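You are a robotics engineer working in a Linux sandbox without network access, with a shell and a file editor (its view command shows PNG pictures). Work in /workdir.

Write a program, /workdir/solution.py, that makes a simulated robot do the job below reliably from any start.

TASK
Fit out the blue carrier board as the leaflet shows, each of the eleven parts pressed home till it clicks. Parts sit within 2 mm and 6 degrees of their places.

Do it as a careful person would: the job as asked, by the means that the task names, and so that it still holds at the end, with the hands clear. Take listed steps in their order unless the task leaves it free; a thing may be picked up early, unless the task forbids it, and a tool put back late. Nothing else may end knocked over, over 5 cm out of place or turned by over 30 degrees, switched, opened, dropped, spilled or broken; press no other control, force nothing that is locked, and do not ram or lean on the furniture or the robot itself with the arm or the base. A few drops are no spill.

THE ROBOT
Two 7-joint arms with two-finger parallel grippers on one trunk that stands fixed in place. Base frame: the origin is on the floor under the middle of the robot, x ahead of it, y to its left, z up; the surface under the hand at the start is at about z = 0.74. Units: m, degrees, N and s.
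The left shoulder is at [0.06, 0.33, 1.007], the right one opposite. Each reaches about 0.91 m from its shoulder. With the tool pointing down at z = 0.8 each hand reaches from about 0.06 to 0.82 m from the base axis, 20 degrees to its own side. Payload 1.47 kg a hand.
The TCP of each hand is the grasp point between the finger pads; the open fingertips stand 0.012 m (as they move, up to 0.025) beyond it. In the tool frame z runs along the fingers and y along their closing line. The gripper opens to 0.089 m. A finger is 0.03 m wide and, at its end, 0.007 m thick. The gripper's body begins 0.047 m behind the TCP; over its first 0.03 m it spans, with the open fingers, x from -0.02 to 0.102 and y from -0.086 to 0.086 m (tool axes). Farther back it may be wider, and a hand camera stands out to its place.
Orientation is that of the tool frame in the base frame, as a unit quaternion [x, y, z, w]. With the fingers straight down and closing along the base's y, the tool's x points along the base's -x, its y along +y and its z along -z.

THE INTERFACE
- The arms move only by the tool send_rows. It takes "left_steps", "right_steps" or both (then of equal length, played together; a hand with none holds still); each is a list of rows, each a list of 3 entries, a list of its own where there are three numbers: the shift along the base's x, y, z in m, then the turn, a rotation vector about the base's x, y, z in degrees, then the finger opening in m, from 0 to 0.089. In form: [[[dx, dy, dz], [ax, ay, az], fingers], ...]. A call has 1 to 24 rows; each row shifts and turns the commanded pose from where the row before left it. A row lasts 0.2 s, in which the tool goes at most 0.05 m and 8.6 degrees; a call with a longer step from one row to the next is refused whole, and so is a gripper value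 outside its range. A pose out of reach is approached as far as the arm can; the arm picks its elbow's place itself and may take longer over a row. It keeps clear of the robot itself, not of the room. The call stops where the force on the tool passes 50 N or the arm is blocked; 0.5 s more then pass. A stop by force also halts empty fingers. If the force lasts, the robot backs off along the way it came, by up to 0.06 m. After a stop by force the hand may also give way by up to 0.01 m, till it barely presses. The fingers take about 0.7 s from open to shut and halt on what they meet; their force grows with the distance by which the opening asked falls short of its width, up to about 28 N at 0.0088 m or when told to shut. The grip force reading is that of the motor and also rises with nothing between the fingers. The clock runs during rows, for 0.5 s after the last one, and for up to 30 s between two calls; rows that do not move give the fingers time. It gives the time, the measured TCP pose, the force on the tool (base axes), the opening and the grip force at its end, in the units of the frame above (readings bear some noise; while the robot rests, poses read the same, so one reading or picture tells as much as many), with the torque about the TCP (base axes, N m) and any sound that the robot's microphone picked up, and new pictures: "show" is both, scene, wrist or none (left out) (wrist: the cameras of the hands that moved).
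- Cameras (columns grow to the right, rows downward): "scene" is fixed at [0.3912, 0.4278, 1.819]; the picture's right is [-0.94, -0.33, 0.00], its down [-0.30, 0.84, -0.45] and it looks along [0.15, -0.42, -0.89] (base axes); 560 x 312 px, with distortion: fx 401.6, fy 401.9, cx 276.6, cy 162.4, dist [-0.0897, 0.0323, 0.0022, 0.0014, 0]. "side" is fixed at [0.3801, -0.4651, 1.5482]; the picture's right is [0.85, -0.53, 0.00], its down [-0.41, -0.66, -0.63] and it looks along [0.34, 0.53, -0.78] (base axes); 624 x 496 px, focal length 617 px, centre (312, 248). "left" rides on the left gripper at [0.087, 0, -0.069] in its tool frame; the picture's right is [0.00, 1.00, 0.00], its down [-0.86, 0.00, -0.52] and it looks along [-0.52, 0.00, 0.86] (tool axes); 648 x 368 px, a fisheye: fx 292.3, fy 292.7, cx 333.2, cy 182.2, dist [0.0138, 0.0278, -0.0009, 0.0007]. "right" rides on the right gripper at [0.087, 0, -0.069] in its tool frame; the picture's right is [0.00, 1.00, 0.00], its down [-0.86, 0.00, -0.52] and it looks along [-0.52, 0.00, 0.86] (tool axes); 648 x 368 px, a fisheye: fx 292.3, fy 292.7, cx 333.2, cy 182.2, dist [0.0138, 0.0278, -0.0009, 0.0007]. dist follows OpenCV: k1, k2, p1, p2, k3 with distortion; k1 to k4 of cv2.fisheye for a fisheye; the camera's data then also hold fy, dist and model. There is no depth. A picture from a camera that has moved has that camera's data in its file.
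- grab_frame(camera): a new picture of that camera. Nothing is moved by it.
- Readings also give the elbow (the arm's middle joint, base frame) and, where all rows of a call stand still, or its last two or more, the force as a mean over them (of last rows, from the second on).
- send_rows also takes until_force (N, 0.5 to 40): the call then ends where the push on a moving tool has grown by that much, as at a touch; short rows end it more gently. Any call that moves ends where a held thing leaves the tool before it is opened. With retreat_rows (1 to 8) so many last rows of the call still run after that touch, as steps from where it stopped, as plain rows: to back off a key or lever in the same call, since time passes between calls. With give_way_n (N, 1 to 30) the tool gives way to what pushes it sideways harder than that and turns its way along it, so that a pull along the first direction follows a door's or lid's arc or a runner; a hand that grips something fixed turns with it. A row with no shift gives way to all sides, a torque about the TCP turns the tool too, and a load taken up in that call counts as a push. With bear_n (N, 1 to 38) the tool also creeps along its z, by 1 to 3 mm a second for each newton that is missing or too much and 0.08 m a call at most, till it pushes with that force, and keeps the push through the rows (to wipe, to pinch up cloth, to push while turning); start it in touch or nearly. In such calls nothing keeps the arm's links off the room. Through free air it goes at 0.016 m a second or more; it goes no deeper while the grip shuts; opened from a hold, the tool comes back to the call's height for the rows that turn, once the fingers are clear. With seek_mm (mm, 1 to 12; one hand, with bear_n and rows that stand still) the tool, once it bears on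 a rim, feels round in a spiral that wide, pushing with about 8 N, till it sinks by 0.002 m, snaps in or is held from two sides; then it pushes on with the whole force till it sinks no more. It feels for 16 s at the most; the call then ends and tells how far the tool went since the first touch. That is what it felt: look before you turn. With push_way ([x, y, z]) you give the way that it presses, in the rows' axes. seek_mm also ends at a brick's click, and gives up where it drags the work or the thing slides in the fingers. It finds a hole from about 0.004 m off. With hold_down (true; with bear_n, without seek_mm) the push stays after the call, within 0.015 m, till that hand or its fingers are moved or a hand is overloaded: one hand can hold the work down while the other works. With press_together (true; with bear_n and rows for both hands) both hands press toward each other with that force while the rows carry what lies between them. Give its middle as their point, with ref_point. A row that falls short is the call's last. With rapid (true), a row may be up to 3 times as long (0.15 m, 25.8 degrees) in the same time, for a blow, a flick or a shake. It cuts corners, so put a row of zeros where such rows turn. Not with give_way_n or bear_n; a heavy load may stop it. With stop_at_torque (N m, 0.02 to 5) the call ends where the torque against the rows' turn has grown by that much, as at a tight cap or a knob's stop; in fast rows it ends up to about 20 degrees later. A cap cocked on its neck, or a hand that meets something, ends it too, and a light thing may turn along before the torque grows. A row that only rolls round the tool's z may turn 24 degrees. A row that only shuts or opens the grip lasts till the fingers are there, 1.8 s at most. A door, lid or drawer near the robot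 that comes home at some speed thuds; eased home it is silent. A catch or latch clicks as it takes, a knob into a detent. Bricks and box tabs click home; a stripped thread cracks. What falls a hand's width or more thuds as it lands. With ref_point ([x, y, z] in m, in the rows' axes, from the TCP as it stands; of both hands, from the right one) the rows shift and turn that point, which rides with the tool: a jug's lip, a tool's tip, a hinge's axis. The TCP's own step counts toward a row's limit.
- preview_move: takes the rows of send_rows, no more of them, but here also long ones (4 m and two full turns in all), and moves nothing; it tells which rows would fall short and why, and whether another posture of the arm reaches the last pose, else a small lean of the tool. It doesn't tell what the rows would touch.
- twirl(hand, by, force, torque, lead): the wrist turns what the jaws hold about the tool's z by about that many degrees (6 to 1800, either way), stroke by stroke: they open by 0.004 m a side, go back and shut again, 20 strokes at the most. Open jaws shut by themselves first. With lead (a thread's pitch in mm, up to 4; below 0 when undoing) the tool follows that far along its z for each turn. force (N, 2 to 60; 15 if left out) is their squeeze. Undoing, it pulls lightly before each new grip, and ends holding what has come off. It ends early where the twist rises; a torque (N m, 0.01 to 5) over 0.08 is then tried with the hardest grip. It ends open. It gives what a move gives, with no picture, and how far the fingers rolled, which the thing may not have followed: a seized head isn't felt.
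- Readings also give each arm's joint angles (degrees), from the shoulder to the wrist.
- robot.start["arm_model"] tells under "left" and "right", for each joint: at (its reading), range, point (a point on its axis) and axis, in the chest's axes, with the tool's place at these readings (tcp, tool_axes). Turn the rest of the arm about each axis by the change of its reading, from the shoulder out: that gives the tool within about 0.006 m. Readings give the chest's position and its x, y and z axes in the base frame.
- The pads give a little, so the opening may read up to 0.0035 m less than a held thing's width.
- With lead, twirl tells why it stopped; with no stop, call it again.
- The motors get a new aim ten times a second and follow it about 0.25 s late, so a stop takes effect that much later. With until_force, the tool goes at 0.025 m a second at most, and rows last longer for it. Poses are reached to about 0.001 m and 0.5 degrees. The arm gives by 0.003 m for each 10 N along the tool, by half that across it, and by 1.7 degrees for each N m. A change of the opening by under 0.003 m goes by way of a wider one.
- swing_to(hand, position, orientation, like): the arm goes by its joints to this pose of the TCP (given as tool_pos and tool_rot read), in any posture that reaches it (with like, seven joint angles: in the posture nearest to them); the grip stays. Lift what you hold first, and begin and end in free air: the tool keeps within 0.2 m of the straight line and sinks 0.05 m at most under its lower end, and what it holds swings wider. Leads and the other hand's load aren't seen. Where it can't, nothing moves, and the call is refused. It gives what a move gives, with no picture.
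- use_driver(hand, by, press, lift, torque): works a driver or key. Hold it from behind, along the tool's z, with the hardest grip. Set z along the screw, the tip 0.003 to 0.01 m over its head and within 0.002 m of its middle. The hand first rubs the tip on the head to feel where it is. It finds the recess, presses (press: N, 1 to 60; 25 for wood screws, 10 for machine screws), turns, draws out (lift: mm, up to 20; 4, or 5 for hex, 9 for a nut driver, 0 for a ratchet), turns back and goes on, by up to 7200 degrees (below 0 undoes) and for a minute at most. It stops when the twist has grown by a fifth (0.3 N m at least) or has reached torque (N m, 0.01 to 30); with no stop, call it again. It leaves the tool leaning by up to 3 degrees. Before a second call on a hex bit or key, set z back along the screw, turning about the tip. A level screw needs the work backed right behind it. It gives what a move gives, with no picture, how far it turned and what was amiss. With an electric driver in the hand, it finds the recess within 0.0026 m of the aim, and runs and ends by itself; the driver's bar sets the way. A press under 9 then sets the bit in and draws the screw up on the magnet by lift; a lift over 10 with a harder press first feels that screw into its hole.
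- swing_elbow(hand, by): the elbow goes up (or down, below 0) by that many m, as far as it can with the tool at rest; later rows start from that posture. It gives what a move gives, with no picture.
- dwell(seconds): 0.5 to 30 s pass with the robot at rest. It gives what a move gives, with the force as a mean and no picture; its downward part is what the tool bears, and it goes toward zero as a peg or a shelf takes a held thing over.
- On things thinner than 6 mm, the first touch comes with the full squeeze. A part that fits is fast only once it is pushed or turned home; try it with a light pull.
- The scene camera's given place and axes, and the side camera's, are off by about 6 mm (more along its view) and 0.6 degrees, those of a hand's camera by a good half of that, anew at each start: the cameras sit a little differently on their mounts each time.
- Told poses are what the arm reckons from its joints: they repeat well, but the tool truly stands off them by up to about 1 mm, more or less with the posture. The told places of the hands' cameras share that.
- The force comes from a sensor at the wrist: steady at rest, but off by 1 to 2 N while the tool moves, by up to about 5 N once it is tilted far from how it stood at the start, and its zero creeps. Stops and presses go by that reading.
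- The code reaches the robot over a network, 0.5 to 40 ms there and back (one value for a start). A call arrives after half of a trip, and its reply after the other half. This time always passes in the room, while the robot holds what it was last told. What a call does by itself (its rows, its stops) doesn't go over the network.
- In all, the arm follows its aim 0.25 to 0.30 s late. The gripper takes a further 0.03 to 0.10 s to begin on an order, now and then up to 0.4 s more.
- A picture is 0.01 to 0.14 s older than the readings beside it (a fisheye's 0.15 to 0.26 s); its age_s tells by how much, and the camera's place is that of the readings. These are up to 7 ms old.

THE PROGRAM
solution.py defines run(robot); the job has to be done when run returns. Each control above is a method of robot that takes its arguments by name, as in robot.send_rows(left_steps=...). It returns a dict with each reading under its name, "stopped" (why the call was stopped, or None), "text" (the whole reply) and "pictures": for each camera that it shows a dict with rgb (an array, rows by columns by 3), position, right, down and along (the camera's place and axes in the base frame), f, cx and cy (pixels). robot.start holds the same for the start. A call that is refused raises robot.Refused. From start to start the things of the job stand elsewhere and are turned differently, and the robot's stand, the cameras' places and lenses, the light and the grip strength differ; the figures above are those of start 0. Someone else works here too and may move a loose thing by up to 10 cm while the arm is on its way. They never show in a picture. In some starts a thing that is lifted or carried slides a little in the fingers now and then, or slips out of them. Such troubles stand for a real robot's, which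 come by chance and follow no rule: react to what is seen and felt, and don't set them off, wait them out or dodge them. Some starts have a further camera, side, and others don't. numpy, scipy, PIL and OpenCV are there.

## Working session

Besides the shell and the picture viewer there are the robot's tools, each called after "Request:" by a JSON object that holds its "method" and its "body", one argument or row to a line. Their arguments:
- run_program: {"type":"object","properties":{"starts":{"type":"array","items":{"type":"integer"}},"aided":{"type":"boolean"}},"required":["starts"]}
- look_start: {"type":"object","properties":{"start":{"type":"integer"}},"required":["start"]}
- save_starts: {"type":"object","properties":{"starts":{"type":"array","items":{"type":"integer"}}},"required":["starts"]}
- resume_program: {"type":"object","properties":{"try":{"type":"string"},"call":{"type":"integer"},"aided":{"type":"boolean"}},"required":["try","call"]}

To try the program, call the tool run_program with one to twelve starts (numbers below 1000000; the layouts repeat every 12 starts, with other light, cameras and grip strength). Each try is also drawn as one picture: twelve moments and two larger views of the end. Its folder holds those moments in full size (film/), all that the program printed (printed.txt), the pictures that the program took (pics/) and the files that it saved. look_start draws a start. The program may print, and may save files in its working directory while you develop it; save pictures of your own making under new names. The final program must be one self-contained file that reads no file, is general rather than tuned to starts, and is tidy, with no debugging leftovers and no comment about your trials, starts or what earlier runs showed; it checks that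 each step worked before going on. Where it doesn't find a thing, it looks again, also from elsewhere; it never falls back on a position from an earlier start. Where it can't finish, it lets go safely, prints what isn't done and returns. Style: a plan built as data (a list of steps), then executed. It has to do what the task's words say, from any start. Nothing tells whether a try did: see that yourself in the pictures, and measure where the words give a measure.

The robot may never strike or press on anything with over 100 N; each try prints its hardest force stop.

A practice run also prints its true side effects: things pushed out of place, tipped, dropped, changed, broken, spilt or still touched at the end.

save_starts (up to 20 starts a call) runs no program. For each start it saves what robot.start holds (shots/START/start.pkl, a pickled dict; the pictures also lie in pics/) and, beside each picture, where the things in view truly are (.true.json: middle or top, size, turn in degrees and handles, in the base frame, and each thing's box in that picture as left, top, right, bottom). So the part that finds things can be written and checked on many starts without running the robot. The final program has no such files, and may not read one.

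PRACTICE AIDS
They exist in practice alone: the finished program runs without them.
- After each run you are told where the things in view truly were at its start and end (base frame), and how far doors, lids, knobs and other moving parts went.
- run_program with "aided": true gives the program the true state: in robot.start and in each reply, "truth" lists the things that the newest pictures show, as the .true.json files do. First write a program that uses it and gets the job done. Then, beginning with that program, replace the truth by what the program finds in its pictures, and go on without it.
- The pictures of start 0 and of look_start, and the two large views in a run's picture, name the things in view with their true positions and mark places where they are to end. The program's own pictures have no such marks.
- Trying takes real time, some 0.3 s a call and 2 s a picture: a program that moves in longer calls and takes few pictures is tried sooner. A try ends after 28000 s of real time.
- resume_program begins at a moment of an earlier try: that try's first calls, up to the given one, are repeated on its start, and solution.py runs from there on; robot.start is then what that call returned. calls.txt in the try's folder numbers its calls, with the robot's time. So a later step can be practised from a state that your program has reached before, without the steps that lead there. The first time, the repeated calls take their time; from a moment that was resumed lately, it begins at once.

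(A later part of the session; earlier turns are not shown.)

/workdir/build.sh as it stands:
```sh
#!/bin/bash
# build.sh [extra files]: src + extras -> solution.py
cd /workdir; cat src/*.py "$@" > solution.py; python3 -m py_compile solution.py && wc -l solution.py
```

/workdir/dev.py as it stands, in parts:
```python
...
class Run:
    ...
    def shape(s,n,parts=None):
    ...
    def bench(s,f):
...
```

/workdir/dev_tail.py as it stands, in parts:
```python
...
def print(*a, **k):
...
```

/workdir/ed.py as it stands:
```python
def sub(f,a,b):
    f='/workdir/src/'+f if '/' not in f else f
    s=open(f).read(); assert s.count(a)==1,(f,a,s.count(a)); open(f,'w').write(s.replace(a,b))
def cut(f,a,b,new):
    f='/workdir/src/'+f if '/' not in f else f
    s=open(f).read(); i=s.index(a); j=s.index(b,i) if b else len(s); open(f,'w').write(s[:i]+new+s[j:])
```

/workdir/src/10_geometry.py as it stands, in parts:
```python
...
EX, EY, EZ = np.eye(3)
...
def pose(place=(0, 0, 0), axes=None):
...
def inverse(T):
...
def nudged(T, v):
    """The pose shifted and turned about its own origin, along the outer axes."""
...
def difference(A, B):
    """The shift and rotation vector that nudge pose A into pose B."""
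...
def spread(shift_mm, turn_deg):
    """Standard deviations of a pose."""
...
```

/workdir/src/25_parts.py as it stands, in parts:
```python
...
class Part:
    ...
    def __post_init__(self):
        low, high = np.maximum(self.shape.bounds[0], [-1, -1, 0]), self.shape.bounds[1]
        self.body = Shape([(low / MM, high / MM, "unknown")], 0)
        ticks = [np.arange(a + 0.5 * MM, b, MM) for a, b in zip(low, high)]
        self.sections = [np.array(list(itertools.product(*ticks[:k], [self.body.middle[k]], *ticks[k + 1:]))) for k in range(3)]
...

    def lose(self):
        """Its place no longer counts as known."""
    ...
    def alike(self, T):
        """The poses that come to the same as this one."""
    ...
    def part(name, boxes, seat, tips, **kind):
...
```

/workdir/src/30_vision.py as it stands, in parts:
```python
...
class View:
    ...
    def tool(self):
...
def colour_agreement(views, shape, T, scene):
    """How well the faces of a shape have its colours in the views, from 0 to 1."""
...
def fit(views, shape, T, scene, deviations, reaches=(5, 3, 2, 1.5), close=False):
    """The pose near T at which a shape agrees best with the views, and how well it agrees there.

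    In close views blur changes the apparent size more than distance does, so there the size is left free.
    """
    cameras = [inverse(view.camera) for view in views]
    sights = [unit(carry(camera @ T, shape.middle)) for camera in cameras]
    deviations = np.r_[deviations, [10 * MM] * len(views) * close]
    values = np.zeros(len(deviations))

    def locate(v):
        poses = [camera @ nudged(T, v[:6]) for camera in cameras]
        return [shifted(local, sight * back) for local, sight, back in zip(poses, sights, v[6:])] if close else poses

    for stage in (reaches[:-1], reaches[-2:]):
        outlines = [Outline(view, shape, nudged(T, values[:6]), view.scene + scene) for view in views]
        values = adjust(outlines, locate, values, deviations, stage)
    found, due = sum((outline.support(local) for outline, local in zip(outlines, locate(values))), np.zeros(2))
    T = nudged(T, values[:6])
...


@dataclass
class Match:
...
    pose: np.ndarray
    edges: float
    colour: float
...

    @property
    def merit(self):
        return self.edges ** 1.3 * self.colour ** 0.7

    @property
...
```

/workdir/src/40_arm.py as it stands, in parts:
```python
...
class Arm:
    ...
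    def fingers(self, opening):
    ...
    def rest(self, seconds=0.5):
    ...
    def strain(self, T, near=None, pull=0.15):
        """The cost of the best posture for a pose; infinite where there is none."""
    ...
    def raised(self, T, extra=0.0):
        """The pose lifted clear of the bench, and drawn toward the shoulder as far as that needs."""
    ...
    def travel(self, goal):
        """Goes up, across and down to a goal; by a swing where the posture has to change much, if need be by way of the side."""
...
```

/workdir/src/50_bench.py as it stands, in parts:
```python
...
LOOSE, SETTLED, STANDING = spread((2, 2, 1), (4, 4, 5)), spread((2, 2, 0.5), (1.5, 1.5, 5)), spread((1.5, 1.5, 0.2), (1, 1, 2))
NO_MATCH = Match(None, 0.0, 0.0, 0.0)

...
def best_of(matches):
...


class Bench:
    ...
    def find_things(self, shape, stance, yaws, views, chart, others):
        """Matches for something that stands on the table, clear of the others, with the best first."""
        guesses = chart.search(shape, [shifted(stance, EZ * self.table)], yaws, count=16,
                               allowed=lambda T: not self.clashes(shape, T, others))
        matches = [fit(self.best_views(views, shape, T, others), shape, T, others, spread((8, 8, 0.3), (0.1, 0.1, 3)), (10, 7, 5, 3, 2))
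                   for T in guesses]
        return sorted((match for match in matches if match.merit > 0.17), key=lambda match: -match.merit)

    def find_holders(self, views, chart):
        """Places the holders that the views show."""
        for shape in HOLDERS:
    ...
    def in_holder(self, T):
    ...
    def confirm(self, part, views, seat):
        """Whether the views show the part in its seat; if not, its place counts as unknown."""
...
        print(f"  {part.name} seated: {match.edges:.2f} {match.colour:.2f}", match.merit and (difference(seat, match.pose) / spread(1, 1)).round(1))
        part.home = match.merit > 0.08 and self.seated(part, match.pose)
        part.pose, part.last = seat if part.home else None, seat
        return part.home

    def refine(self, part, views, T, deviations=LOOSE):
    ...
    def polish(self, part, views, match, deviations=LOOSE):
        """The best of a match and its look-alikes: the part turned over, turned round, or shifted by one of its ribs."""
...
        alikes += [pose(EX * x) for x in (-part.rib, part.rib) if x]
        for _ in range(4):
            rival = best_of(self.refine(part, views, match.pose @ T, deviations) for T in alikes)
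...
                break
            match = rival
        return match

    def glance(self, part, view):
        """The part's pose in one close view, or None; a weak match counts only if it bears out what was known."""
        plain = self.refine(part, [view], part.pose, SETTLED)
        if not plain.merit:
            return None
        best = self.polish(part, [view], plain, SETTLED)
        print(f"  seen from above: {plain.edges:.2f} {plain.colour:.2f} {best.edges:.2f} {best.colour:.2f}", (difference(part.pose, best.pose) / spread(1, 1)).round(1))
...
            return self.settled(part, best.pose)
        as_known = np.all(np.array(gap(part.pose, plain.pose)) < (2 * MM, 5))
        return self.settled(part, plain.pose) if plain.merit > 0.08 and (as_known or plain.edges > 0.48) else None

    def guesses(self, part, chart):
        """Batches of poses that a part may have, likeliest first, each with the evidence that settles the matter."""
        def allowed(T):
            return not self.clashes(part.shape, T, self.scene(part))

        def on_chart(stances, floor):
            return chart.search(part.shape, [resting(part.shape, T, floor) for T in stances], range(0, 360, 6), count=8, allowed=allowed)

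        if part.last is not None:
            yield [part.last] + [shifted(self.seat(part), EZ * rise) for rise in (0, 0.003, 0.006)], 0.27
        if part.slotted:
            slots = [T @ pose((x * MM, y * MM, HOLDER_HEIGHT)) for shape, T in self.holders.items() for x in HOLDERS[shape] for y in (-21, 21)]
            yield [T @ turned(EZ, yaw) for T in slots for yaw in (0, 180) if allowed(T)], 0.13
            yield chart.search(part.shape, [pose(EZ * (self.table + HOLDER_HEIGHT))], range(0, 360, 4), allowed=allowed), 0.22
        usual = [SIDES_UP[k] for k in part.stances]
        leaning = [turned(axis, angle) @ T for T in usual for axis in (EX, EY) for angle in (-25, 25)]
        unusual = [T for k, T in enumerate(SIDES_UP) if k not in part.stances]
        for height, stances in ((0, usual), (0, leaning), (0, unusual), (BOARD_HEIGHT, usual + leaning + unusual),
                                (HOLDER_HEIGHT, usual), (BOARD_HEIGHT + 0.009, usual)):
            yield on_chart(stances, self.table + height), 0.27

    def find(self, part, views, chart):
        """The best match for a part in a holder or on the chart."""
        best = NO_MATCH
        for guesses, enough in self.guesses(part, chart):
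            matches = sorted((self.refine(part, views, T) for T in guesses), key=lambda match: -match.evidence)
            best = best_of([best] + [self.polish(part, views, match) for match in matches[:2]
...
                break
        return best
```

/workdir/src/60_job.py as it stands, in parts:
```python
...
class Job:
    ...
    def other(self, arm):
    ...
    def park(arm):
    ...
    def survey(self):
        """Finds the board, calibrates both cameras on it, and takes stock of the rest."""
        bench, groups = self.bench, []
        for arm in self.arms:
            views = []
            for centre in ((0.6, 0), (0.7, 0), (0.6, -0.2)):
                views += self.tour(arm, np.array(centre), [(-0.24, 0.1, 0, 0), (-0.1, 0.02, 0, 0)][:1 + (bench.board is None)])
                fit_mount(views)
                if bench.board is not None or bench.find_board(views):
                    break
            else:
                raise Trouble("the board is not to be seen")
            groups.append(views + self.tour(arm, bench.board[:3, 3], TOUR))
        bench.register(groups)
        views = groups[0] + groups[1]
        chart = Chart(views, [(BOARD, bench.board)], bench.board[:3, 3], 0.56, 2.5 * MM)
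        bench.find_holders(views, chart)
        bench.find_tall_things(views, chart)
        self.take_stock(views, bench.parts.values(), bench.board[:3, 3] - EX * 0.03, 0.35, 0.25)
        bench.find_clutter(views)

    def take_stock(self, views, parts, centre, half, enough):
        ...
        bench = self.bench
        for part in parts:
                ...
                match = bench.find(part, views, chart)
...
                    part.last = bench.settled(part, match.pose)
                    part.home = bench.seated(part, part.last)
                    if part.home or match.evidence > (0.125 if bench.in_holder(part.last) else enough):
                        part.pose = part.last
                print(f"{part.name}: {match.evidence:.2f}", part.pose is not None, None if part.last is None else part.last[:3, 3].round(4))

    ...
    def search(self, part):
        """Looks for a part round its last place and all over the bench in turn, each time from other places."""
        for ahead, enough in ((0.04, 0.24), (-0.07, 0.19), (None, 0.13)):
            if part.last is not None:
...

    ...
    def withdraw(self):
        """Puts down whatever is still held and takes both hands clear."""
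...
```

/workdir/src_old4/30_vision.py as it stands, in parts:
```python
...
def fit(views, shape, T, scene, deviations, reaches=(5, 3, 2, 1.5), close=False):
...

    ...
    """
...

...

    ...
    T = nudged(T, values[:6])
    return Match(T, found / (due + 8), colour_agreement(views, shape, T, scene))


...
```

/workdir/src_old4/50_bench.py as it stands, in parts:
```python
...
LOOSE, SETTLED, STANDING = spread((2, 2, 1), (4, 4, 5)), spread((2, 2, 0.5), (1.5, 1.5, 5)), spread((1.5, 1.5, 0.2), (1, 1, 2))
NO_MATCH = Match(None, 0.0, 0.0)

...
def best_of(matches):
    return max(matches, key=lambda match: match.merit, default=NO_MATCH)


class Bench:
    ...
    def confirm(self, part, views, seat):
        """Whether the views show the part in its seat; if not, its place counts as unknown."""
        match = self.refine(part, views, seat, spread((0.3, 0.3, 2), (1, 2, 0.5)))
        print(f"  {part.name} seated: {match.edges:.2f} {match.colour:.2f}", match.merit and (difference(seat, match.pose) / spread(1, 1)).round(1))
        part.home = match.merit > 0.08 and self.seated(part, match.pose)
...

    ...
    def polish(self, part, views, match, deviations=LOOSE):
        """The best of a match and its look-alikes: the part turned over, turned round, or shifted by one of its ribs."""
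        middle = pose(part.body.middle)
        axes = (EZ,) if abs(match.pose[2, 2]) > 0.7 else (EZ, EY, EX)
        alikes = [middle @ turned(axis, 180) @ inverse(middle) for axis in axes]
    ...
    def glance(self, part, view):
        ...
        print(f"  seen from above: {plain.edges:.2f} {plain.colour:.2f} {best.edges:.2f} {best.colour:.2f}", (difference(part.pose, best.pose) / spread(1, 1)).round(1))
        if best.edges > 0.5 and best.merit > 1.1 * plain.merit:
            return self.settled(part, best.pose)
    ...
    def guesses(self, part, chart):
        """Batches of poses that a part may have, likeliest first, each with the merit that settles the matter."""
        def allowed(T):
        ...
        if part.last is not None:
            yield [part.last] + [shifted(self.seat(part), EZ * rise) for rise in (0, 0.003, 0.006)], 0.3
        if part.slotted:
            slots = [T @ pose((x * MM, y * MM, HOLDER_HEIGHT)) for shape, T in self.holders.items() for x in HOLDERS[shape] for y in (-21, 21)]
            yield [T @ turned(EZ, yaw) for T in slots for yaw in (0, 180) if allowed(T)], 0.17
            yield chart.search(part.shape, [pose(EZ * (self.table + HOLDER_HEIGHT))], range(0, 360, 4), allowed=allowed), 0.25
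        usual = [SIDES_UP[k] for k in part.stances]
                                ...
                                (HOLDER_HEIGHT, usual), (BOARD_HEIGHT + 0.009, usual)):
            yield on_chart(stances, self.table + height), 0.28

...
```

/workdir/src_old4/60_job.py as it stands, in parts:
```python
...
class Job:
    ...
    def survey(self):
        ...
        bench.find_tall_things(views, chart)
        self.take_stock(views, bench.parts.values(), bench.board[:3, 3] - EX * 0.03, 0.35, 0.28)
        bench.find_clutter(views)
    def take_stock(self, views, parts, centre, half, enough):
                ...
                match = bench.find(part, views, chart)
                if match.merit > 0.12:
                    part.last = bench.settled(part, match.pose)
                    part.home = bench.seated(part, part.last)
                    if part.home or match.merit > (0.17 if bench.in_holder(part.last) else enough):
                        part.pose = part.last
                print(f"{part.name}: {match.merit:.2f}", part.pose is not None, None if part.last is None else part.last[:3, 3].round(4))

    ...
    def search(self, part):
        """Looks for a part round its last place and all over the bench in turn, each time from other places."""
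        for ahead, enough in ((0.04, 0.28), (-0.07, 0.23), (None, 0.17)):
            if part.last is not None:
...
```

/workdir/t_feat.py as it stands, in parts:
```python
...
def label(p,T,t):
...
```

```bash
cd /workdir && cp -r src src_old4 && python3 - <<'E'
from ed import *
sub('src/30_vision.py','''    return Match(T, found / (due + 8), colour_agreement(views, shape, T, scene))''','''    return Match(T, found / (due + 8), colour_agreement(views, shape, T, scene), found / len(shape.edges))''')
sub('src/30_vision.py','''class Match:
    pose: np.ndarray
    edges: float
    colour: float

    @property
    def merit(self):
        return self.edges ** 1.3 * self.colour ** 0.7
''','''class Match:
    """A pose, the shares of the expected edges and colours that bear it out, and how much edge that is."""
    pose: np.ndarray
    edges: float
    colour: float
    extent: float

    @property
    def merit(self):
        return self.edges ** 1.3 * self.colour ** 0.7

    @property
    def evidence(self):
        """The merit, weighted so that a pose gains nothing by showing few edges."""
        return self.merit * self.extent ** 0.5
''')
sub('src/25_parts.py','''for k in range(3)]

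    def lose''','''for k in range(3)]
        middle = pose(self.body.middle)
        self.turns = [middle @ pose(axes=R) @ inverse(middle) for R in Rotation.create_group("O").as_matrix().round()
                      if np.allclose(np.abs(R) @ (high - low), high - low, rtol=0.16)]

    def lose''')
f='src/50_bench.py'
sub(f,'Match(None, 0.0, 0.0)','Match(None, 0.0, 0.0, 0.0)')
sub(f,'return max(matches, key=lambda match: match.merit, default=NO_MATCH)','return max(matches, key=lambda match: match.evidence, default=NO_MATCH)')
sub(f,'''        match = self.refine(part, views, seat, spread((0.3, 0.3, 2), (1, 2, 0.5)))
''','''        ways = [seat @ T for T in part.turns if T[2, 2] > 0] if part.reversible else [seat]
        match = best_of(self.refine(part, views, T, spread((0.3, 0.3, 2), (1, 2, 0.5))) for T in ways)
''')
cut(f,'        middle = pose(part.body.middle)\n        axes = (EZ,)','        return match\n\n    def glance','''        alikes = [T for T in part.turns if T[2, 2] > 0 or not self.in_holder(match.pose)]
        alikes += [pose(EX * x) for x in (-part.rib, part.rib) if x]
        for _ in range(4):
            rival = best_of(self.refine(part, views, match.pose @ T, deviations) for T in alikes)
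            if rival.evidence <= 1.02 * match.evidence:
                break
            match = rival
''')
sub(f,'if best.edges > 0.5 and best.merit > 1.1 * plain.merit:','if best.edges > 0.5 and min(best.merit / plain.merit, best.evidence / plain.evidence) > 1.1:')
sub(f,'each with the merit that settles','each with the evidence that settles')
sub(f,'for rise in (0, 0.003, 0.006)], 0.3','for rise in (0, 0.003, 0.006)], 0.27')
sub(f,'if allowed(T)], 0.17','if allowed(T)], 0.13')
sub(f,'range(0, 360, 4), allowed=allowed), 0.25','range(0, 360, 4), allowed=allowed), 0.22')
sub(f,'yield on_chart(stances, self.table + height), 0.28','yield on_chart(stances, self.table + height), 0.27')
sub(f,'''key=lambda match: -match.merit)
            best = best_of([best] + [self.polish(part, views, match) for match in matches[:2]
                                     if match.merit > max(0.08, 0.8 * matches[0].merit)])
            if best.merit > enough:''','''key=lambda match: -match.evidence)
            best = best_of([best] + [self.polish(part, views, match) for match in matches[:2]
                                     if match.evidence > max(0.05, 0.75 * matches[0].evidence)])
            if best.evidence > enough:''')
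f='src/60_job.py'
sub(f,'if match.merit > 0.12:','if match.evidence > 0.08:')
sub(f,'match.merit > (0.17 if bench.in_holder(part.last) else enough)','match.evidence > (0.125 if bench.in_holder(part.last) else enough)')
sub(f,'{match.merit:.2f}", part.pose','{match.evidence:.2f}", part.pose')
sub(f,'0.35, 0.28)','0.35, 0.25)')
sub(f,'((0.04, 0.28), (-0.07, 0.23), (None, 0.17))','((0.04, 0.24), (-0.07, 0.19), (None, 0.13))')
E
sed -n '/def polish/,/def glance/p' src/50_bench.py; cat t_stock.py
```

```text
    def polish(self, part, views, match, deviations=LOOSE):
        """The best of a match and its look-alikes: the part turned over, turned round, or shifted by one of its ribs."""
        alikes = [T for T in part.turns if T[2, 2] > 0 or not self.in_holder(match.pose)]
        alikes += [pose(EX * x) for x in (-part.rib, part.rib) if x]
        for _ in range(4):
            rival = best_of(self.refine(part, views, match.pose @ T, deviations) for T in alikes)
            if rival.evidence <= 1.02 * match.evidence:
                break
            match = rival
        return match

    def glance(self, part, view):
"""t_stock.py RUN|layout...: take_stock on the survey views"""
exec(open('/workdir/dev.py').read())
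import io, contextlib
class R: pass
for a in sys.argv[1:]:
    if '_' in a:
        r=Run(a); f=r.F[0]; b=r.bench(f); vs=r.views(f); T={}
        for c in r.C[:f['n']+1]: T.update({t['name']:t for t in c[2].get('truth',[])})
        T={**truth(int(a.split('start')[1])),**T}
        for p in b.parts.values(): p.pose=None
    else:
        s=int(a); _,vs=bench_of(s); b=full_bench(s); T=all_truth(s)
        for p in b.parts.values(): p.pose=None
    j=Job.__new__(Job); j.bench=b; t=time.time(); M={}
    plain=b.find
    def find(p,*a): M[p.name]=plain(p,*a); return M[p.name]
    b.find=find
    with contextlib.redirect_stdout(io.StringIO()): j.take_stock(vs,b.parts.values(),b.board[:3,3]-EX*0.03,0.35,0.28)
    line=a
    for p in b.parts.values():
        m=M[p.name]; tr=true_of(T,p.name); err=np.linalg.norm(carry(m.pose,p.shape.middle)-tr['centre'])*1e3 if m.merit and tr else 999
        line+=f' | {p.name[:3]}{p.name[-1]} {"!!" if err>2.7 else ""}{"??" if p.pose is None else ""}{err:.1f} {m.merit:.2f}'
    print(line,round(time.time()-t),flush=True)
```

```bash
cd /workdir && python3 - <<'E'
from ed import *
sub('t_stock.py','0.35,0.28)','0.35,0.25)')
sub('t_stock.py','''{"!!" if err>2.7 else ""}{"??" if p.pose is None else ""}{err:.1f} {m.merit:.2f}''','''{"!!" if err>2.7 else ""}{"??" if p.pose is None else ""}{"~~" if tr and label(p,m.pose,tr)!="true" else ""} {m.evidence:.2f}''')
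sub('t_stock.py',"class R: pass","exec(open('/workdir/t_feat.py').read().split('def features')[0].split('\\n',2)[2])")
E
export OMP_NUM_THREADS=1 OPENBLAS_NUM_THREADS=1
(python3 t_stock.py 020_start105 020_start101 020_start104 020_start106 019_start97 019_start99 018_start7 018_start14 017_start0 > v/f1.txt 2>&1 &) ; python3 t_stock.py 020_start108 020_start107 020_start103 020_start110 019_start100 019_start102 018_start11 018_start4 017_start2 > v/f2.txt 2>&1; sleep 20; cat v/f1.txt v/f2.txt
```

```text
020_start105 | rede 1.3 0.62 | yele 1.0 0.57 | gree 1.0 0.46 | orae 1.4 0.54 | coor 1.3 0.52 | rado 1.2 0.33 | clok 1.0 0.26 | rely 2.7 0.43 | powe 1.5 0.41 | blue 1.0 0.55 | rede 1.7 0.54 37
020_start101 | rede 1.1 0.52 | yele 0.9 0.38 | gree 1.0 0.43 | orae 0.9 0.47 | coor 1.0 0.54 | rado 1.0 0.34 | clok 1.0 0.30 | rely 1.6 0.36 | powe ??1.3 0.30 | blue 2.4 0.53 | rede 1.3 0.41 43
020_start104 | rede 0.5 0.57 | yele 0.1 0.47 | gree 0.2 0.41 | orae 0.3 0.54 | coor 1.9 0.42 | rado 1.5 0.29 | clok 0.9 0.29 | rely 0.3 0.36 | powe 1.4 0.39 | blue 1.6 0.42 | rede 1.1 0.42 35
020_start106 | rede 0.8 0.53 | yele 1.2 0.45 | gree 1.2 0.45 | orae 0.8 0.50 | coor 1.3 0.52 | rado 1.1 0.36 | clok 1.2 0.32 | rely 1.7 0.37 | powe 1.9 0.43 | blue 1.8 0.53 | rede 1.8 0.48 37
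019_start97 | rede 0.7 0.50 | yele 0.1 0.31 | gree 1.1 0.42 | orae 0.5 0.54 | coor 1.0 0.42 | rado 1.2 0.31 | clok 0.2 0.26 | rely 1.1 0.35 | powe 0.4 0.30 | blue 0.8 0.46 | rede 0.5 0.39 40
019_start99 | rede 0.3 0.55 | yele 0.4 0.41 | gree 0.4 0.42 | orae 0.3 0.52 | coor 2.3 0.45 | rado 0.9 0.36 | clok 1.0 0.27 | rely 2.0 0.40 | powe 1.8 0.48 | blue 1.4 0.57 | rede 1.2 0.53 30
018_start7 | rede 0.9 0.56 | yele 0.7 0.43 | gree 0.7 0.40 | orae 0.6 0.51 | coor 1.2 0.47 | rado 1.5 0.29 | clok 0.9 0.23 | rely 1.4 0.40 | powe 1.9 0.36 | blue 1.4 0.45 | rede 1.5 0.57 31
018_start14 | rede 1.6 0.58 | yele 1.4 0.41 | gree 1.6 0.44 | orae 1.4 0.55 | coor 2.0 0.50 | rado 1.1 0.32 | clok 1.1 0.29 | rely 2.0 0.38 | powe 0.9 0.36 | blue 1.8 0.47 | rede 1.5 0.53 30
017_start0 | rede 1.2 0.54 | yele 0.7 0.55 | gree 1.0 0.46 | orae 0.7 0.53 | coor 1.2 0.48 | rado 1.3 0.32 | clok 1.5 0.38 | rely 1.5 0.41 | powe 1.8 0.39 | blue 1.3 0.53 | rede 1.2 0.50 40
020_start108 | rede 0.5 0.48 | yele 0.3 0.41 | gree 0.3 0.37 | orae 0.7 0.44 | coor 1.0 0.41 | rado 1.1 0.30 | clok 2.0 0.34 | rely 1.2 0.41 | powe 2.0 0.37 | blue 1.4 0.51 | rede 1.3 0.48 36
020_start107 | rede 0.9 0.57 | yele 0.8 0.51 | gree 0.7 0.50 | orae 0.8 0.57 | coor 1.5 0.42 | rado 1.2 0.34 | clok 0.9 0.26 | rely 2.4 0.42 | powe 0.5 0.41 | blue 2.4 0.51 | rede 2.0 0.55 41
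020_start103 | rede 1.0 0.59 | yele 0.9 0.50 | gree 0.4 0.43 | orae 0.7 0.53 | coor 0.9 0.54 | rado 1.8 0.32 | clok 1.0 0.25 | rely 1.0 0.40 | powe 1.6 0.39 | blue 1.7 0.50 | rede 1.7 0.57 34
020_start110 | rede 0.7 0.55 | yele 0.4 0.31 | gree 0.2 0.46 | orae 0.4 0.54 | coor 1.4 0.46 | rado 1.1 0.33 | clok 0.8 0.26 | rely 1.5 0.36 | powe 0.4 0.35 | blue 0.7 0.44 | rede 1.1 0.55 38
019_start100 | rede 0.5 0.46 | yele 0.3 0.42 | gree 0.5 0.42 | orae 0.3 0.51 | coor 1.5 0.35 | rado 1.7 0.38 | clok 0.8 0.33 | rely 2.1 0.38 | powe ??1.5 0.35 | blue 1.5 0.55 | rede 2.0 0.41 36
019_start102 | rede 1.0 0.51 | yele 0.7 0.37 | gree 1.1 0.38 | orae 1.0 0.51 | coor 2.2 0.52 | rado 2.0 0.42 | clok 1.2 0.22 | rely !!3.0 0.38 | powe 2.2 0.41 | blue 1.4 0.49 | rede 1.7 0.38 34
018_start11 | rede 1.6 0.55 | yele 1.5 0.56 | gree 1.7 0.43 | orae 1.6 0.56 | coor 1.6 0.50 | rado 2.0 0.40 | clok 1.4 0.25 | rely 2.5 0.42 | powe 0.5 0.38 | blue 2.1 0.59 | rede 1.6 0.59 34
018_start4 | rede 0.8 0.46 | yele !!??448.5 0.16 | gree 0.3 0.37 | orae 0.8 0.46 | coor !!??2.7 0.32 | rado 1.4 0.34 | clok 0.8 0.31 | rely 2.0 0.37 | powe 1.9 0.37 | blue 1.5 0.52 | rede 2.2 0.45 77
017_start2 | rede 0.9 0.53 | yele 0.3 0.44 | gree 0.3 0.47 | orae 0.7 0.57 | coor 1.6 0.46 | rado 1.0 0.29 | clok 0.5 0.27 | rely 1.9 0.33 | powe 0.5 0.33 | blue 1.3 0.49 | rede 0.8 0.53 38Traceback (most recent call last):
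  File "<stdin>", line 2, in <module>
  File "/workdir/ed.py", line 3, in sub
    s=open(f).read(); assert s.count(a)==1,(f,a,s.count(a)); open(f,'w').write(s.replace(a,b))
      ~~~~^^^
FileNotFoundError: [Errno 2] No such file or directory: '/workdir/src/t_stock.py'
```

```bash
cd /workdir && cat ed.py; python3 - <<'E'
s=open('t_stock.py').read()
s=s.replace('0.35,0.28)','0.35,0.25)').replace('''{"!!" if err>2.7 else ""}{"??" if p.pose is None else ""}{err:.1f} {m.merit:.2f}''','''{"!!" if err>2.7 else ""}{"??" if p.pose is None else ""}{"~~" if tr and label(p,m.pose,tr)!="true" else ""} {m.evidence:.2f}''').replace("class R: pass","exec(open('/workdir/t_feat.py').read().split('def features')[0].split('\\n',2)[2])")
open('t_stock.py','w').write(s)
E
export OMP_NUM_THREADS=1 OPENBLAS_NUM_THREADS=1
(python3 t_stock.py 020_start105 020_start101 020_start104 020_start106 019_start97 019_start99 018_start7 018_start14 017_start0 > v/f1.txt 2>&1 &) ; python3 t_stock.py 020_start108 020_start107 020_start103 020_start110 019_start100 019_start102 018_start11 018_start4 017_start2 > v/f2.txt 2>&1; sleep 5; cat v/f1.txt v/f2.txt
```

```text
def sub(f,a,b):
    f='/workdir/src/'+f if '/' not in f else f
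    s=open(f).read(); assert s.count(a)==1,(f,a,s.count(a)); open(f,'w').write(s.replace(a,b))
def cut(f,a,b,new):
    f='/workdir/src/'+f if '/' not in f else f
    s=open(f).read(); i=s.index(a); j=s.index(b,i) if b else len(s); open(f,'w').write(s[:i]+new+s[j:])
020_start105 | rede  0.56 | yele  0.56 | gree  0.42 | orae  0.47 | coor  0.47 | rado  0.31 | clok  0.17 | rely  0.48 | powe  0.34 | blue  0.56 | rede  0.59 38
020_start101 | rede  0.44 | yele  0.31 | gree  0.39 | orae  0.37 | coor  0.46 | rado  0.33 | clok  0.22 | rely  0.35 | powe  0.28 | blue  0.56 | rede  0.42 44
020_start104 | rede  0.53 | yele  0.37 | gree  0.34 | orae  0.44 | coor  0.35 | rado  0.25 | clok  0.21 | rely  0.37 | powe ~~ 0.33 | blue  0.46 | rede  0.45 44
020_start106 | rede  0.47 | yele  0.36 | gree  0.40 | orae  0.41 | coor  0.42 | rado  0.36 | clok  0.22 | rely  0.37 | powe  0.37 | blue  0.58 | rede  0.48 42
019_start97 | rede  0.42 | yele  0.25 | gree  0.37 | orae  0.44 | coor  0.36 | rado  0.28 | clok  0.18 | rely  0.35 | powe ~~ 0.28 | blue  0.48 | rede  0.39 47
019_start99 | rede  0.50 | yele  0.32 | gree  0.32 | orae  0.42 | coor  0.35 | rado  0.36 | clok  0.19 | rely  0.41 | powe  0.42 | blue  0.64 | rede  0.56 42
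018_start7 | rede  0.51 | yele  0.38 | gree  0.33 | orae  0.44 | coor  0.37 | rado  0.26 | clok  0.15 | rely  0.42 | powe  0.29 | blue  0.46 | rede  0.64 43
018_start14 | rede  0.50 | yele  0.32 | gree  0.39 | orae  0.46 | coor  0.40 | rado  0.30 | clok  0.19 | rely  0.37 | powe  0.36 | blue  0.49 | rede  0.57 46
017_start0 | rede  0.49 | yele  0.48 | gree  0.39 | orae  0.45 | coor  0.42 | rado  0.32 | clok  0.28 | rely  0.38 | powe  0.33 | blue  0.57 | rede  0.53 36
020_start108 | rede  0.40 | yele  0.33 | gree  0.30 | orae  0.33 | coor  0.35 | rado  0.30 | clok  0.24 | rely  0.35 | powe  0.29 | blue  0.55 | rede  0.51 40
020_start107 | rede  0.51 | yele  0.45 | gree  0.43 | orae  0.46 | coor  0.35 | rado  0.34 | clok  0.19 | rely  0.46 | powe  0.38 | blue  0.52 | rede  0.65 43
020_start103 | rede  0.52 | yele  0.46 | gree  0.38 | orae  0.49 | coor  0.43 | rado  0.27 | clok  0.17 | rely  0.43 | powe  0.32 | blue  0.52 | rede  0.63 44
020_start110 | rede  0.47 | yele  0.24 | gree  0.42 | orae  0.45 | coor  0.38 | rado  0.31 | clok  0.17 | rely  0.37 | powe  0.34 | blue  0.45 | rede  0.60 42
019_start100 | rede  0.37 | yele  0.32 | gree  0.37 | orae  0.39 | coor  0.29 | rado  0.37 | clok  0.23 | rely  0.38 | powe  0.28 | blue  0.58 | rede  0.41 42
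019_start102 | rede  0.46 | yele  0.30 | gree  0.31 | orae  0.40 | coor  0.44 | rado  0.43 | clok  0.17 | rely !!~~ 0.41 | powe  0.34 | blue  0.46 | rede  0.37 45
018_start11 | rede  0.48 | yele  0.46 | gree  0.35 | orae  0.44 | coor  0.45 | rado  0.41 | clok  0.19 | rely  0.44 | powe  0.34 | blue  0.63 | rede  0.70 49
018_start4 | rede  0.42 | yele !!??~~ 0.10 | gree  0.32 | orae  0.38 | coor !! 0.28 | rado  0.33 | clok  0.22 | rely  0.37 | powe  0.31 | blue  0.55 | rede  0.45 88
017_start2 | rede  0.46 | yele  0.37 | gree  0.43 | orae  0.47 | coor  0.37 | rado  0.26 | clok  0.18 | rely  0.31 | powe  0.32 | blue  0.51 | rede  0.56 41
```

```bash
cd /workdir && cat > dev_drop.py <<'E'
# ----- practice only: lets chosen parts fall once on their way to the seat
_DROPS = ['red module', 'yellow module', 'green module', 'orange module', 'cooler', 'radio', 'clock']
_Job2 = Job
class Job(_Job2):
    def __init__(self, robot):
        super().__init__(robot); self._todo = list(_DROPS); self._rng = np.random.default_rng(int(abs(robot.start['left_tool_pos'][0]) * 1e4))
    def aim(self, arm):
        part = arm.part
        if part.name in self._todo:
            self._todo.remove(part.name); self.park(self.other(arm))
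            seat = min(part.alike(self.bench.seat(part)), key=lambda T: arm.strain(T @ inverse(arm.held)))
            a, b = arm.raised(arm.tool), arm.raised(seat @ inverse(arm.held)); k = self._rng.uniform(0, 1)
            arm.travel(nudged(a, difference(a, b) * k)); print('DROP', part.name, round(k, 2), arm.tool[:3, 3], 'call', self._rec.n)
            arm.part = None; arm.fingers(arm.opening + 0.008); arm.rest(); arm.part = part; arm.fingers(0.0)
        return super().aim(arm)
    def fit(self, name):
        try: super().fit(name)
        except Trouble as t:
            print('GAVE UP', t); self.withdraw()
PLAN = [s for s in PLAN if s[0] == 'survey' or s[0] == 'fit' and s[1] in _DROPS]
E
./build.sh dev_tail.py dev_drop.py
```

```text
1904 solution.py
```

Request:
{"method": "run_program", "body": {
  "starts": [116,111],
  "aided": true
}}

```text
start 116: the program ran to its end; ended at 5298 s after 2688 calls; force stops 0; side effects: none; picture: runs/021_start116/film.png
truly, at the start (base frame, m): red node module middle [0.717, 0.103, 0.77], turned -90.0 degrees; yellow node module middle [0.622, 0.145, 0.77], turned -90.0 degrees; green node module middle [0.717, 0.145, 0.77], turned -90.0 degrees; orange node module middle [0.622, 0.103, 0.77], turned -90.0 degrees; clock card middle [0.637, -0.192, 0.765], turned -98.0 degrees; purple radio stick middle [0.631, -0.233, 0.767], turned -98.0 degrees; power module middle [0.416, 0.126, 0.746], turned -17.0 degrees; grey relay middle [0.437, 0.025, 0.748], turned 132.0 degrees; red fuse middle [0.411, -0.141, 0.743], turned 59.0 degrees; blue fuse middle [0.387, -0.084, 0.743], turned -14.0 degrees; copper chip cooler middle [0.383, 0.049, 0.749], turned -21.0 degrees; yellow patch lead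 middle [0.53, 0.233, 0.743]; yellow patch plug middle [0.621, 0.211, 0.746], turned -90.0 degrees; yellow patch plug middle [0.621, 0.254, 0.746], turned -90.0 degrees; module holder middle [0.624, 0.124, 0.747], turned -90.0 degrees; red patch lead middle [0.529, 0.317, 0.743]
truly, at the end (base frame, m): red node module middle [0.657, 0.02, 0.786], turned -90.0 degrees; yellow node module middle [0.657, -0.02, 0.787], turned -90.0 degrees; green node module middle [0.657, -0.06, 0.786], turned -90.0 degrees; orange node module middle [0.669, -0.038, 0.779], turned -90.0 degrees; clock card middle [0.541, -0.06, 0.781], turned -90.0 degrees; purple radio stick middle [0.54, -0.1, 0.783], turned -90.0 degrees; power module middle [0.416, 0.126, 0.746], turned -17.0 degrees; grey relay middle [0.437, 0.025, 0.748], turned 132.0 degrees; red fuse middle [0.411, -0.141, 0.743], turned 59.0 degrees; blue fuse middle [0.387, -0.084, 0.743], turned -14.0 degrees; copper chip cooler middle [0.537, -0.014, 0.771], turned -90.0 degrees; green deck middle [0.527, -0.482, 0.757], turned -92.0 degrees; green patch lead middle [0.529, 0.488, 0.743]; blue patch lead middle [0.529, 0.402, 0.743]; yellow deck middle [0.527, -0.33, 0.757], turned -93.0 degrees; red patch lead middle [0.529, 0.317, 0.743]

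orange module: 0.08 False [0.7236 0.1488 0.7531]
orange module: 0.08 False [0.6129 0.1436 0.8052]
orange module: 0.10 False [0.6308 0.1097 0.7706]
the orange module is not to be seen
orange module: 0.09 False [0.6325 0.146  0.7703]
orange module: 0.11 False [0.737  0.1383 0.7564]
orange module: 0.14 False [0.7305 0.1053 0.756 ]
orange module: 0.08 False [0.614  0.1436 0.8052]
the orange module is not where it was
orange module: 0.12 False [0.6314 0.1484 0.7567]
orange module: 0.11 False [0.6282 0.1076 0.7574]
orange module: 0.13 False [0.6318 0.1483 0.757 ]
orange module: 0.08 False [0.6318 0.1483 0.757 ]
orange module: 0.09 False [0.6331 0.1459 0.7531]
the orange module is not to be seen
orange module: 0.10 False [0.6265 0.1076 0.7564]
orange module: 0.12 False [0.7366 0.1382 0.7563]
orange module: 0.13 False [0.7267 0.1052 0.7562]
orange module: 0.09 False [0.6386 0.0967 0.7531]
orange module: 0.12 False [0.6249 0.0966 0.7531]
the orange module is not to be seen
orange module: 0.10 False [0.6298 0.1449 0.7694]
orange module: 0.11 False [0.7366 0.1381 0.7564]
orange module: 0.07 False [0.7366 0.1381 0.7564]
orange module: 0.08 False [0.6163 0.1434 0.8055]
orange module: 0.12 False [0.6297 0.1076 0.7558]
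the orange module is not to be seen
orange module: 0.09 False [0.63   0.1457 0.7702]
orange module: 0.09 False [0.7367 0.1379 0.7568]
orange module: 0.13 False [0.7267 0.1053 0.7559]
orange module: 0.08 False [0.6931 0.0954 0.7531]
the fingers did not close on the orange module
orange module: 0.14 False [0.6586 0.0961 0.7869]
orange module: 0.08 False [0.6586 0.0961 0.7869]
orange module: 0.12 False [0.6294 0.1482 0.7572]
orange module: 0.10 False [0.6289 0.1478 0.7591]
orange module: 0.12 False [0.6286 0.1075 0.7569]
the orange module is not to be seen
orange module: 0.10 False [0.6335 0.1459 0.7703]
orange module: 0.09 False [0.7368 0.1378 0.7567]
orange module: 0.12 False [0.7289 0.1053 0.7559]
orange module: 0.08 False [0.6159 0.1437 0.8053]
orange module: 0.11 False [0.6216 0.1102 0.7555]
the orange module is not to be seen
GAVE UP the orange module could not be fitted
DROP cooler 0.95 [ 0.529  -0.0106  0.8702] call 2312
the cooler slipped in the fingers
DROP radio 0.96 [ 0.5435 -0.1046  0.8832] call 2384
the radio slipped in the fingers
DROP clock 0.1 [ 0.628  -0.1783  0.8798] call 2478
the clock slipped in the fingers
clock: 0.23 False [ 0.6271 -0.1791  0.757 ]
clock: 0.19 False [ 0.6271 -0.1789  0.756 ]
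clock: 0.18 False [ 0.6271 -0.1791  0.7574]

start 111: the program ran to its end; ended at 6832 s after 3670 calls; force stops 0; side effects: none; picture: runs/021_start111/film.png
truly, at the start (base frame, m): red node module middle [0.707, 0.166, 0.77], turned -88.0 degrees; yellow node module middle [0.611, 0.206, 0.77], turned -88.0 degrees; green node module middle [0.706, 0.208, 0.77], turned -88.0 degrees; orange node module middle [0.612, 0.164, 0.77], turned -88.0 degrees; clock card middle [0.65, -0.132, 0.765], turned -85.0 degrees; purple radio stick middle [0.654, -0.174, 0.767], turned -85.0 degrees; power module middle [0.749, 0.037, 0.746], turned 53.0 degrees; grey relay middle [0.4, 0.124, 0.748], turned -107.0 degrees; red fuse middle [0.414, -0.109, 0.743], turned -88.0 degrees; blue fuse middle [0.446, 0.12, 0.743], turned 159.0 degrees; copper chip cooler middle [0.374, 0.05, 0.749], turned -164.0 degrees; yellow patch lead middle [0.53, 0.283, 0.743]; module holder middle [0.614, 0.185, 0.747], turned -88.0 degrees; yellow deck middle [0.527, -0.28, 0.757], turned -93.0 degrees; yellow patch plug middle [0.621, 0.261, 0.746], turned -90.0 degrees; card holder middle [0.612, -0.156, 0.747], turned -85.0 degrees
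truly, at the end (base frame, m): red node module middle [0.657, 0.07, 0.787], turned -90.0 degrees; yellow node module middle [0.657, 0.03, 0.787], turned -90.0 degrees; green node module middle [0.657, -0.01, 0.787], turned -90.0 degrees; orange node module middle [0.657, -0.05, 0.786], turned -90.0 degrees; clock card middle [0.608, -0.1, 0.746], turned -90.0 degrees; purple radio stick middle [0.54, -0.05, 0.783], turned -90.0 degrees; power module middle [0.749, 0.037, 0.746], turned 53.0 degrees; grey relay middle [0.4, 0.124, 0.748], turned -107.0 degrees; red fuse middle [0.414, -0.109, 0.743], turned -88.0 degrees; blue fuse middle [0.446, 0.12, 0.743], turned 159.0 degrees; copper chip cooler middle [0.272, 0.002, 0.749], turned 46.0 degrees; green deck middle [0.527, -0.432, 0.757], turned -92.0 degrees; blue patch lead middle [0.529, 0.452, 0.743]; green patch lead middle [0.529, 0.538, 0.743]; red patch lead middle [0.529, 0.367, 0.743]; stack base middle [0.537, -0.61, 0.75], turned -90.0 degrees
5 0.0134 0.7455]
clock: 0.14 False [ 0.6072 -0.1111  0.7413]
clock: 0.10 False [ 0.6067 -0.1109  0.7422]
the clock is not to be seen
clock: 0.12 False [0.7053 0.0132 0.7455]
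clock: 0.12 False [ 0.6069 -0.1109  0.7425]
clock: 0.14 False [0.7053 0.0006 0.7455]
clock: 0.15 False [ 0.7887 -0.2987  0.7433]
clock: 0.00 False [ 0.7887 -0.2987  0.7433]
the clock is not to be seen
clock: 0.00 False [ 0.7887 -0.2987  0.7433]
clock: 0.13 False [ 0.6071 -0.111   0.7421]
clock: 0.11 False [ 0.7056 -0.0003  0.7455]
clock: 0.14 False [ 0.7749 -0.3149  0.7433]
clock: 0.05 False [ 0.7749 -0.3149  0.7433]
the clock is not to be seen
clock: 0.00 False [ 0.7749 -0.3149  0.7433]
clock: 0.14 False [ 0.6072 -0.1108  0.7431]
clock: 0.10 False [ 0.6068 -0.1109  0.7424]
clock: 0.14 False [ 0.7743 -0.3149  0.7433]
clock: 0.00 False [ 0.7743 -0.3149  0.7433]
the clock is not to be seen
clock: 0.00 False [ 0.7743 -0.3149  0.7433]
clock: 0.14 False [ 0.6068 -0.1107  0.7423]
clock: 0.10 False [0.7046 0.0287 0.7599]
clock: 0.15 False [ 0.7888 -0.2994  0.7433]
clock: 0.00 False [ 0.7888 -0.2994  0.7433]
the clock is not to be seen
clock: 0.06 False [ 0.7888 -0.2994  0.7433]
clock: 0.14 False [ 0.6071 -0.111   0.743 ]
clock: 0.14 False [0.7053 0.0006 0.7455]
clock: 0.14 False [ 0.7893 -0.3     0.7433]
clock: 0.06 False [ 0.7893 -0.3     0.7433]
the clock is not to be seen
clock: 0.07 False [ 0.7893 -0.3     0.7433]
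clock: 0.14 False [ 0.6071 -0.1108  0.7433]
clock: 0.10 False [ 0.6067 -0.111   0.7424]
clock: 0.13 False [ 0.6072 -0.1106  0.742 ]
clock: 0.11 False [0.7054 0.0139 0.7535]
the clock is not to be seen
clock: 0.10 False [ 0.5977 -0.0803  0.7803]
clock: 0.14 False [ 0.607  -0.1109  0.7421]
clock: 0.10 False [ 0.6067 -0.1108  0.7423]
clock: 0.15 False [ 0.7887 -0.3003  0.7433]
clock: 0.00 False [ 0.7887 -0.3003  0.7433]
the clock is not to be seen
clock: 0.06 False [ 0.7887 -0.3003  0.7433]
clock: 0.15 False [0.7167 0.3489 0.7596]
clock: 0.05 False [0.7167 0.3489 0.7596]
clock: 0.14 False [ 0.7738 -0.3153  0.7433]
clock: 0.00 False [ 0.7738 -0.3153  0.7433]
the clock is not to be seen
clock: 0.06 False [ 0.7738 -0.3153  0.7433]
clock: 0.15 False [ 0.607  -0.1111  0.7427]
clock: 0.10 False [ 0.6068 -0.1109  0.7421]
clock: 0.14 False [ 0.7751 -0.3153  0.7433]
clock: 0.00 False [ 0.7751 -0.3153  0.7433]
the clock is not to be seen
clock: 0.00 False [ 0.7751 -0.3153  0.7433]
clock: 0.14 False [ 0.6069 -0.1109  0.7426]
the clock is not where it was
GAVE UP the clock could not be fitted
```

```bash
cd /workdir; for s in 116 111; do echo == $s; grep -v '^  ' runs/021_start$s/log.txt | tail -n +13 | awk '/^fit/{n=0} {n++; if(n<14 || /GAVE/) print}' | cut -c1-100; done
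```

```text
== 116
fit red module
DROP red module 0.76 [0.6694 0.0407 0.8842] call 77
the red module slipped in the fingers
red module: 0.41 True [0.671  0.0524 0.7643]
fit yellow module
DROP yellow module 0.66 [0.6437 0.0373 0.884 ] call 174
the yellow module slipped in the fingers
yellow module: 0.26 True [0.5778 0.0516 0.7614]
fit green module
DROP green module 0.25 [0.6999 0.0962 0.8902] call 271
the green module slipped in the fingers
green module: 0.42 True [0.7034 0.1077 0.7571]
the fingers did not get down to the green module
green module: 0.29 True [0.7033 0.1079 0.7569]
the fingers did not get down to the green module
green module: 0.24 False [0.7035 0.1079 0.7565]
green module: 0.25 True [0.7033 0.1075 0.7567]
orange module: 0.39 True [0.6213 0.1078 0.7531]
clock: 0.16 True [ 0.6362 -0.1917  0.7531]
radio: 0.29 True [ 0.63   -0.2328  0.7531]
fit orange module
DROP orange module 0.69 [ 0.642  -0.0367  0.8843] call 472
the orange module slipped in the fingers
orange module: 0.00 False [ 0.6428 -0.037   0.8425]
orange module: 0.08 False [0.7295 0.1489 0.7566]
clock: 0.19 True [ 0.6362 -0.1916  0.7531]
radio: 0.26 True [ 0.6299 -0.233   0.7531]
orange module: 0.13 False [0.7153 0.1069 0.7569]
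orange module: 0.09 False [0.7195 0.1405 0.7554]
clock: 0.14 True [ 0.6367 -0.1913  0.7531]
radio: 0.29 True [ 0.6315 -0.2326  0.7531]
orange module: 0.13 True [0.7151 0.1067 0.7557]
the fingers did not close on the orange module
GAVE UP the orange module could not be fitted
fit cooler
DROP cooler 0.95 [ 0.529  -0.0106  0.8702] call 2312
the cooler slipped in the fingers
cooler: 0.38 True [ 0.5308 -0.003   0.7643]
fit radio
DROP radio 0.96 [ 0.5435 -0.1046  0.8832] call 2384
the radio slipped in the fingers
radio: 0.24 True [ 0.5642 -0.1902  0.7613]
fit clock
DROP clock 0.1 [ 0.628  -0.1783  0.8798] call 2478
the clock slipped in the fingers
clock: 0.23 False [ 0.6271 -0.1791  0.757 ]
clock: 0.19 False [ 0.6271 -0.1789  0.756 ]
clock: 0.18 False [ 0.6271 -0.1791  0.7574]
clock: 0.21 True [ 0.627  -0.179   0.7567]
== 111
fit red module
DROP red module 0.92 [0.6624 0.0773 0.8838] call 75
the red module slipped in the fingers
red module: 0.36 True [0.6624 0.1555 0.76  ]
fit yellow module
DROP yellow module 0.58 [0.6379 0.1055 0.8831] call 170
the yellow module slipped in the fingers
yellow module: 0.36 True [0.6371 0.1116 0.7467]
yellow module: 0.25 True [ 0.389  -0.0372  0.7435]
fit green module
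the green module slipped in the fingers
green module: 0.36 True [0.7047 0.1449 0.7434]
fit orange module
the orange module is not where it was
orange module: 0.19 True [0.6103 0.1755 0.7535]
DROP orange module 0.45 [0.6286 0.0767 0.8836] call 419
the orange module slipped in the fingers
orange module: 0.35 True [0.5676 0.0701 0.7642]
fit cooler
DROP cooler 0.56 [0.4657 0.0426 0.8694] call 519
the cooler slipped in the fingers
cooler: 0.07 False [0.4664 0.0422 0.8348]
clock: 0.15 True [ 0.6507 -0.1316  0.7535]
radio: 0.33 True [ 0.6542 -0.173   0.7535]
cooler: 0.22 False [0.2728 0.0017 0.7575]
cooler: 0.20 True [0.2729 0.002  0.7575]
the cooler is not where it was
cooler: 0.20 False [0.2729 0.002  0.7575]
clock: 0.14 True [ 0.6506 -0.1315  0.7535]
radio: 0.29 True [ 0.6546 -0.1732  0.7535]
cooler: 0.22 False [0.2727 0.0016 0.7575]
GAVE UP the cooler could not be fitted
fit radio
DROP radio 0.98 [ 0.5423 -0.0527  0.8843] call 1816
the radio slipped in the fingers
radio: 0.38 True [ 0.5127 -0.1195  0.7434]
fit clock
DROP clock 0.39 [ 0.6085 -0.0833  0.8786] call 1905
the clock slipped in the fingers
clock: 0.12 False [0.538  0.0451 0.7657]
clock: 0.13 False [ 0.607  -0.1109  0.7428]
clock: 0.11 False [0.7055 0.0134 0.7455]
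clock: 0.14 False [ 0.6072 -0.1111  0.7413]
clock: 0.10 False [ 0.6067 -0.1109  0.7422]
the clock is not to be seen
clock: 0.12 False [0.7053 0.0132 0.7455]
clock: 0.12 False [ 0.6069 -0.1109  0.7425]
clock: 0.14 False [0.7053 0.0006 0.7455]
clock: 0.15 False [ 0.7887 -0.2987  0.7433]
GAVE UP the clock could not be fitted
```

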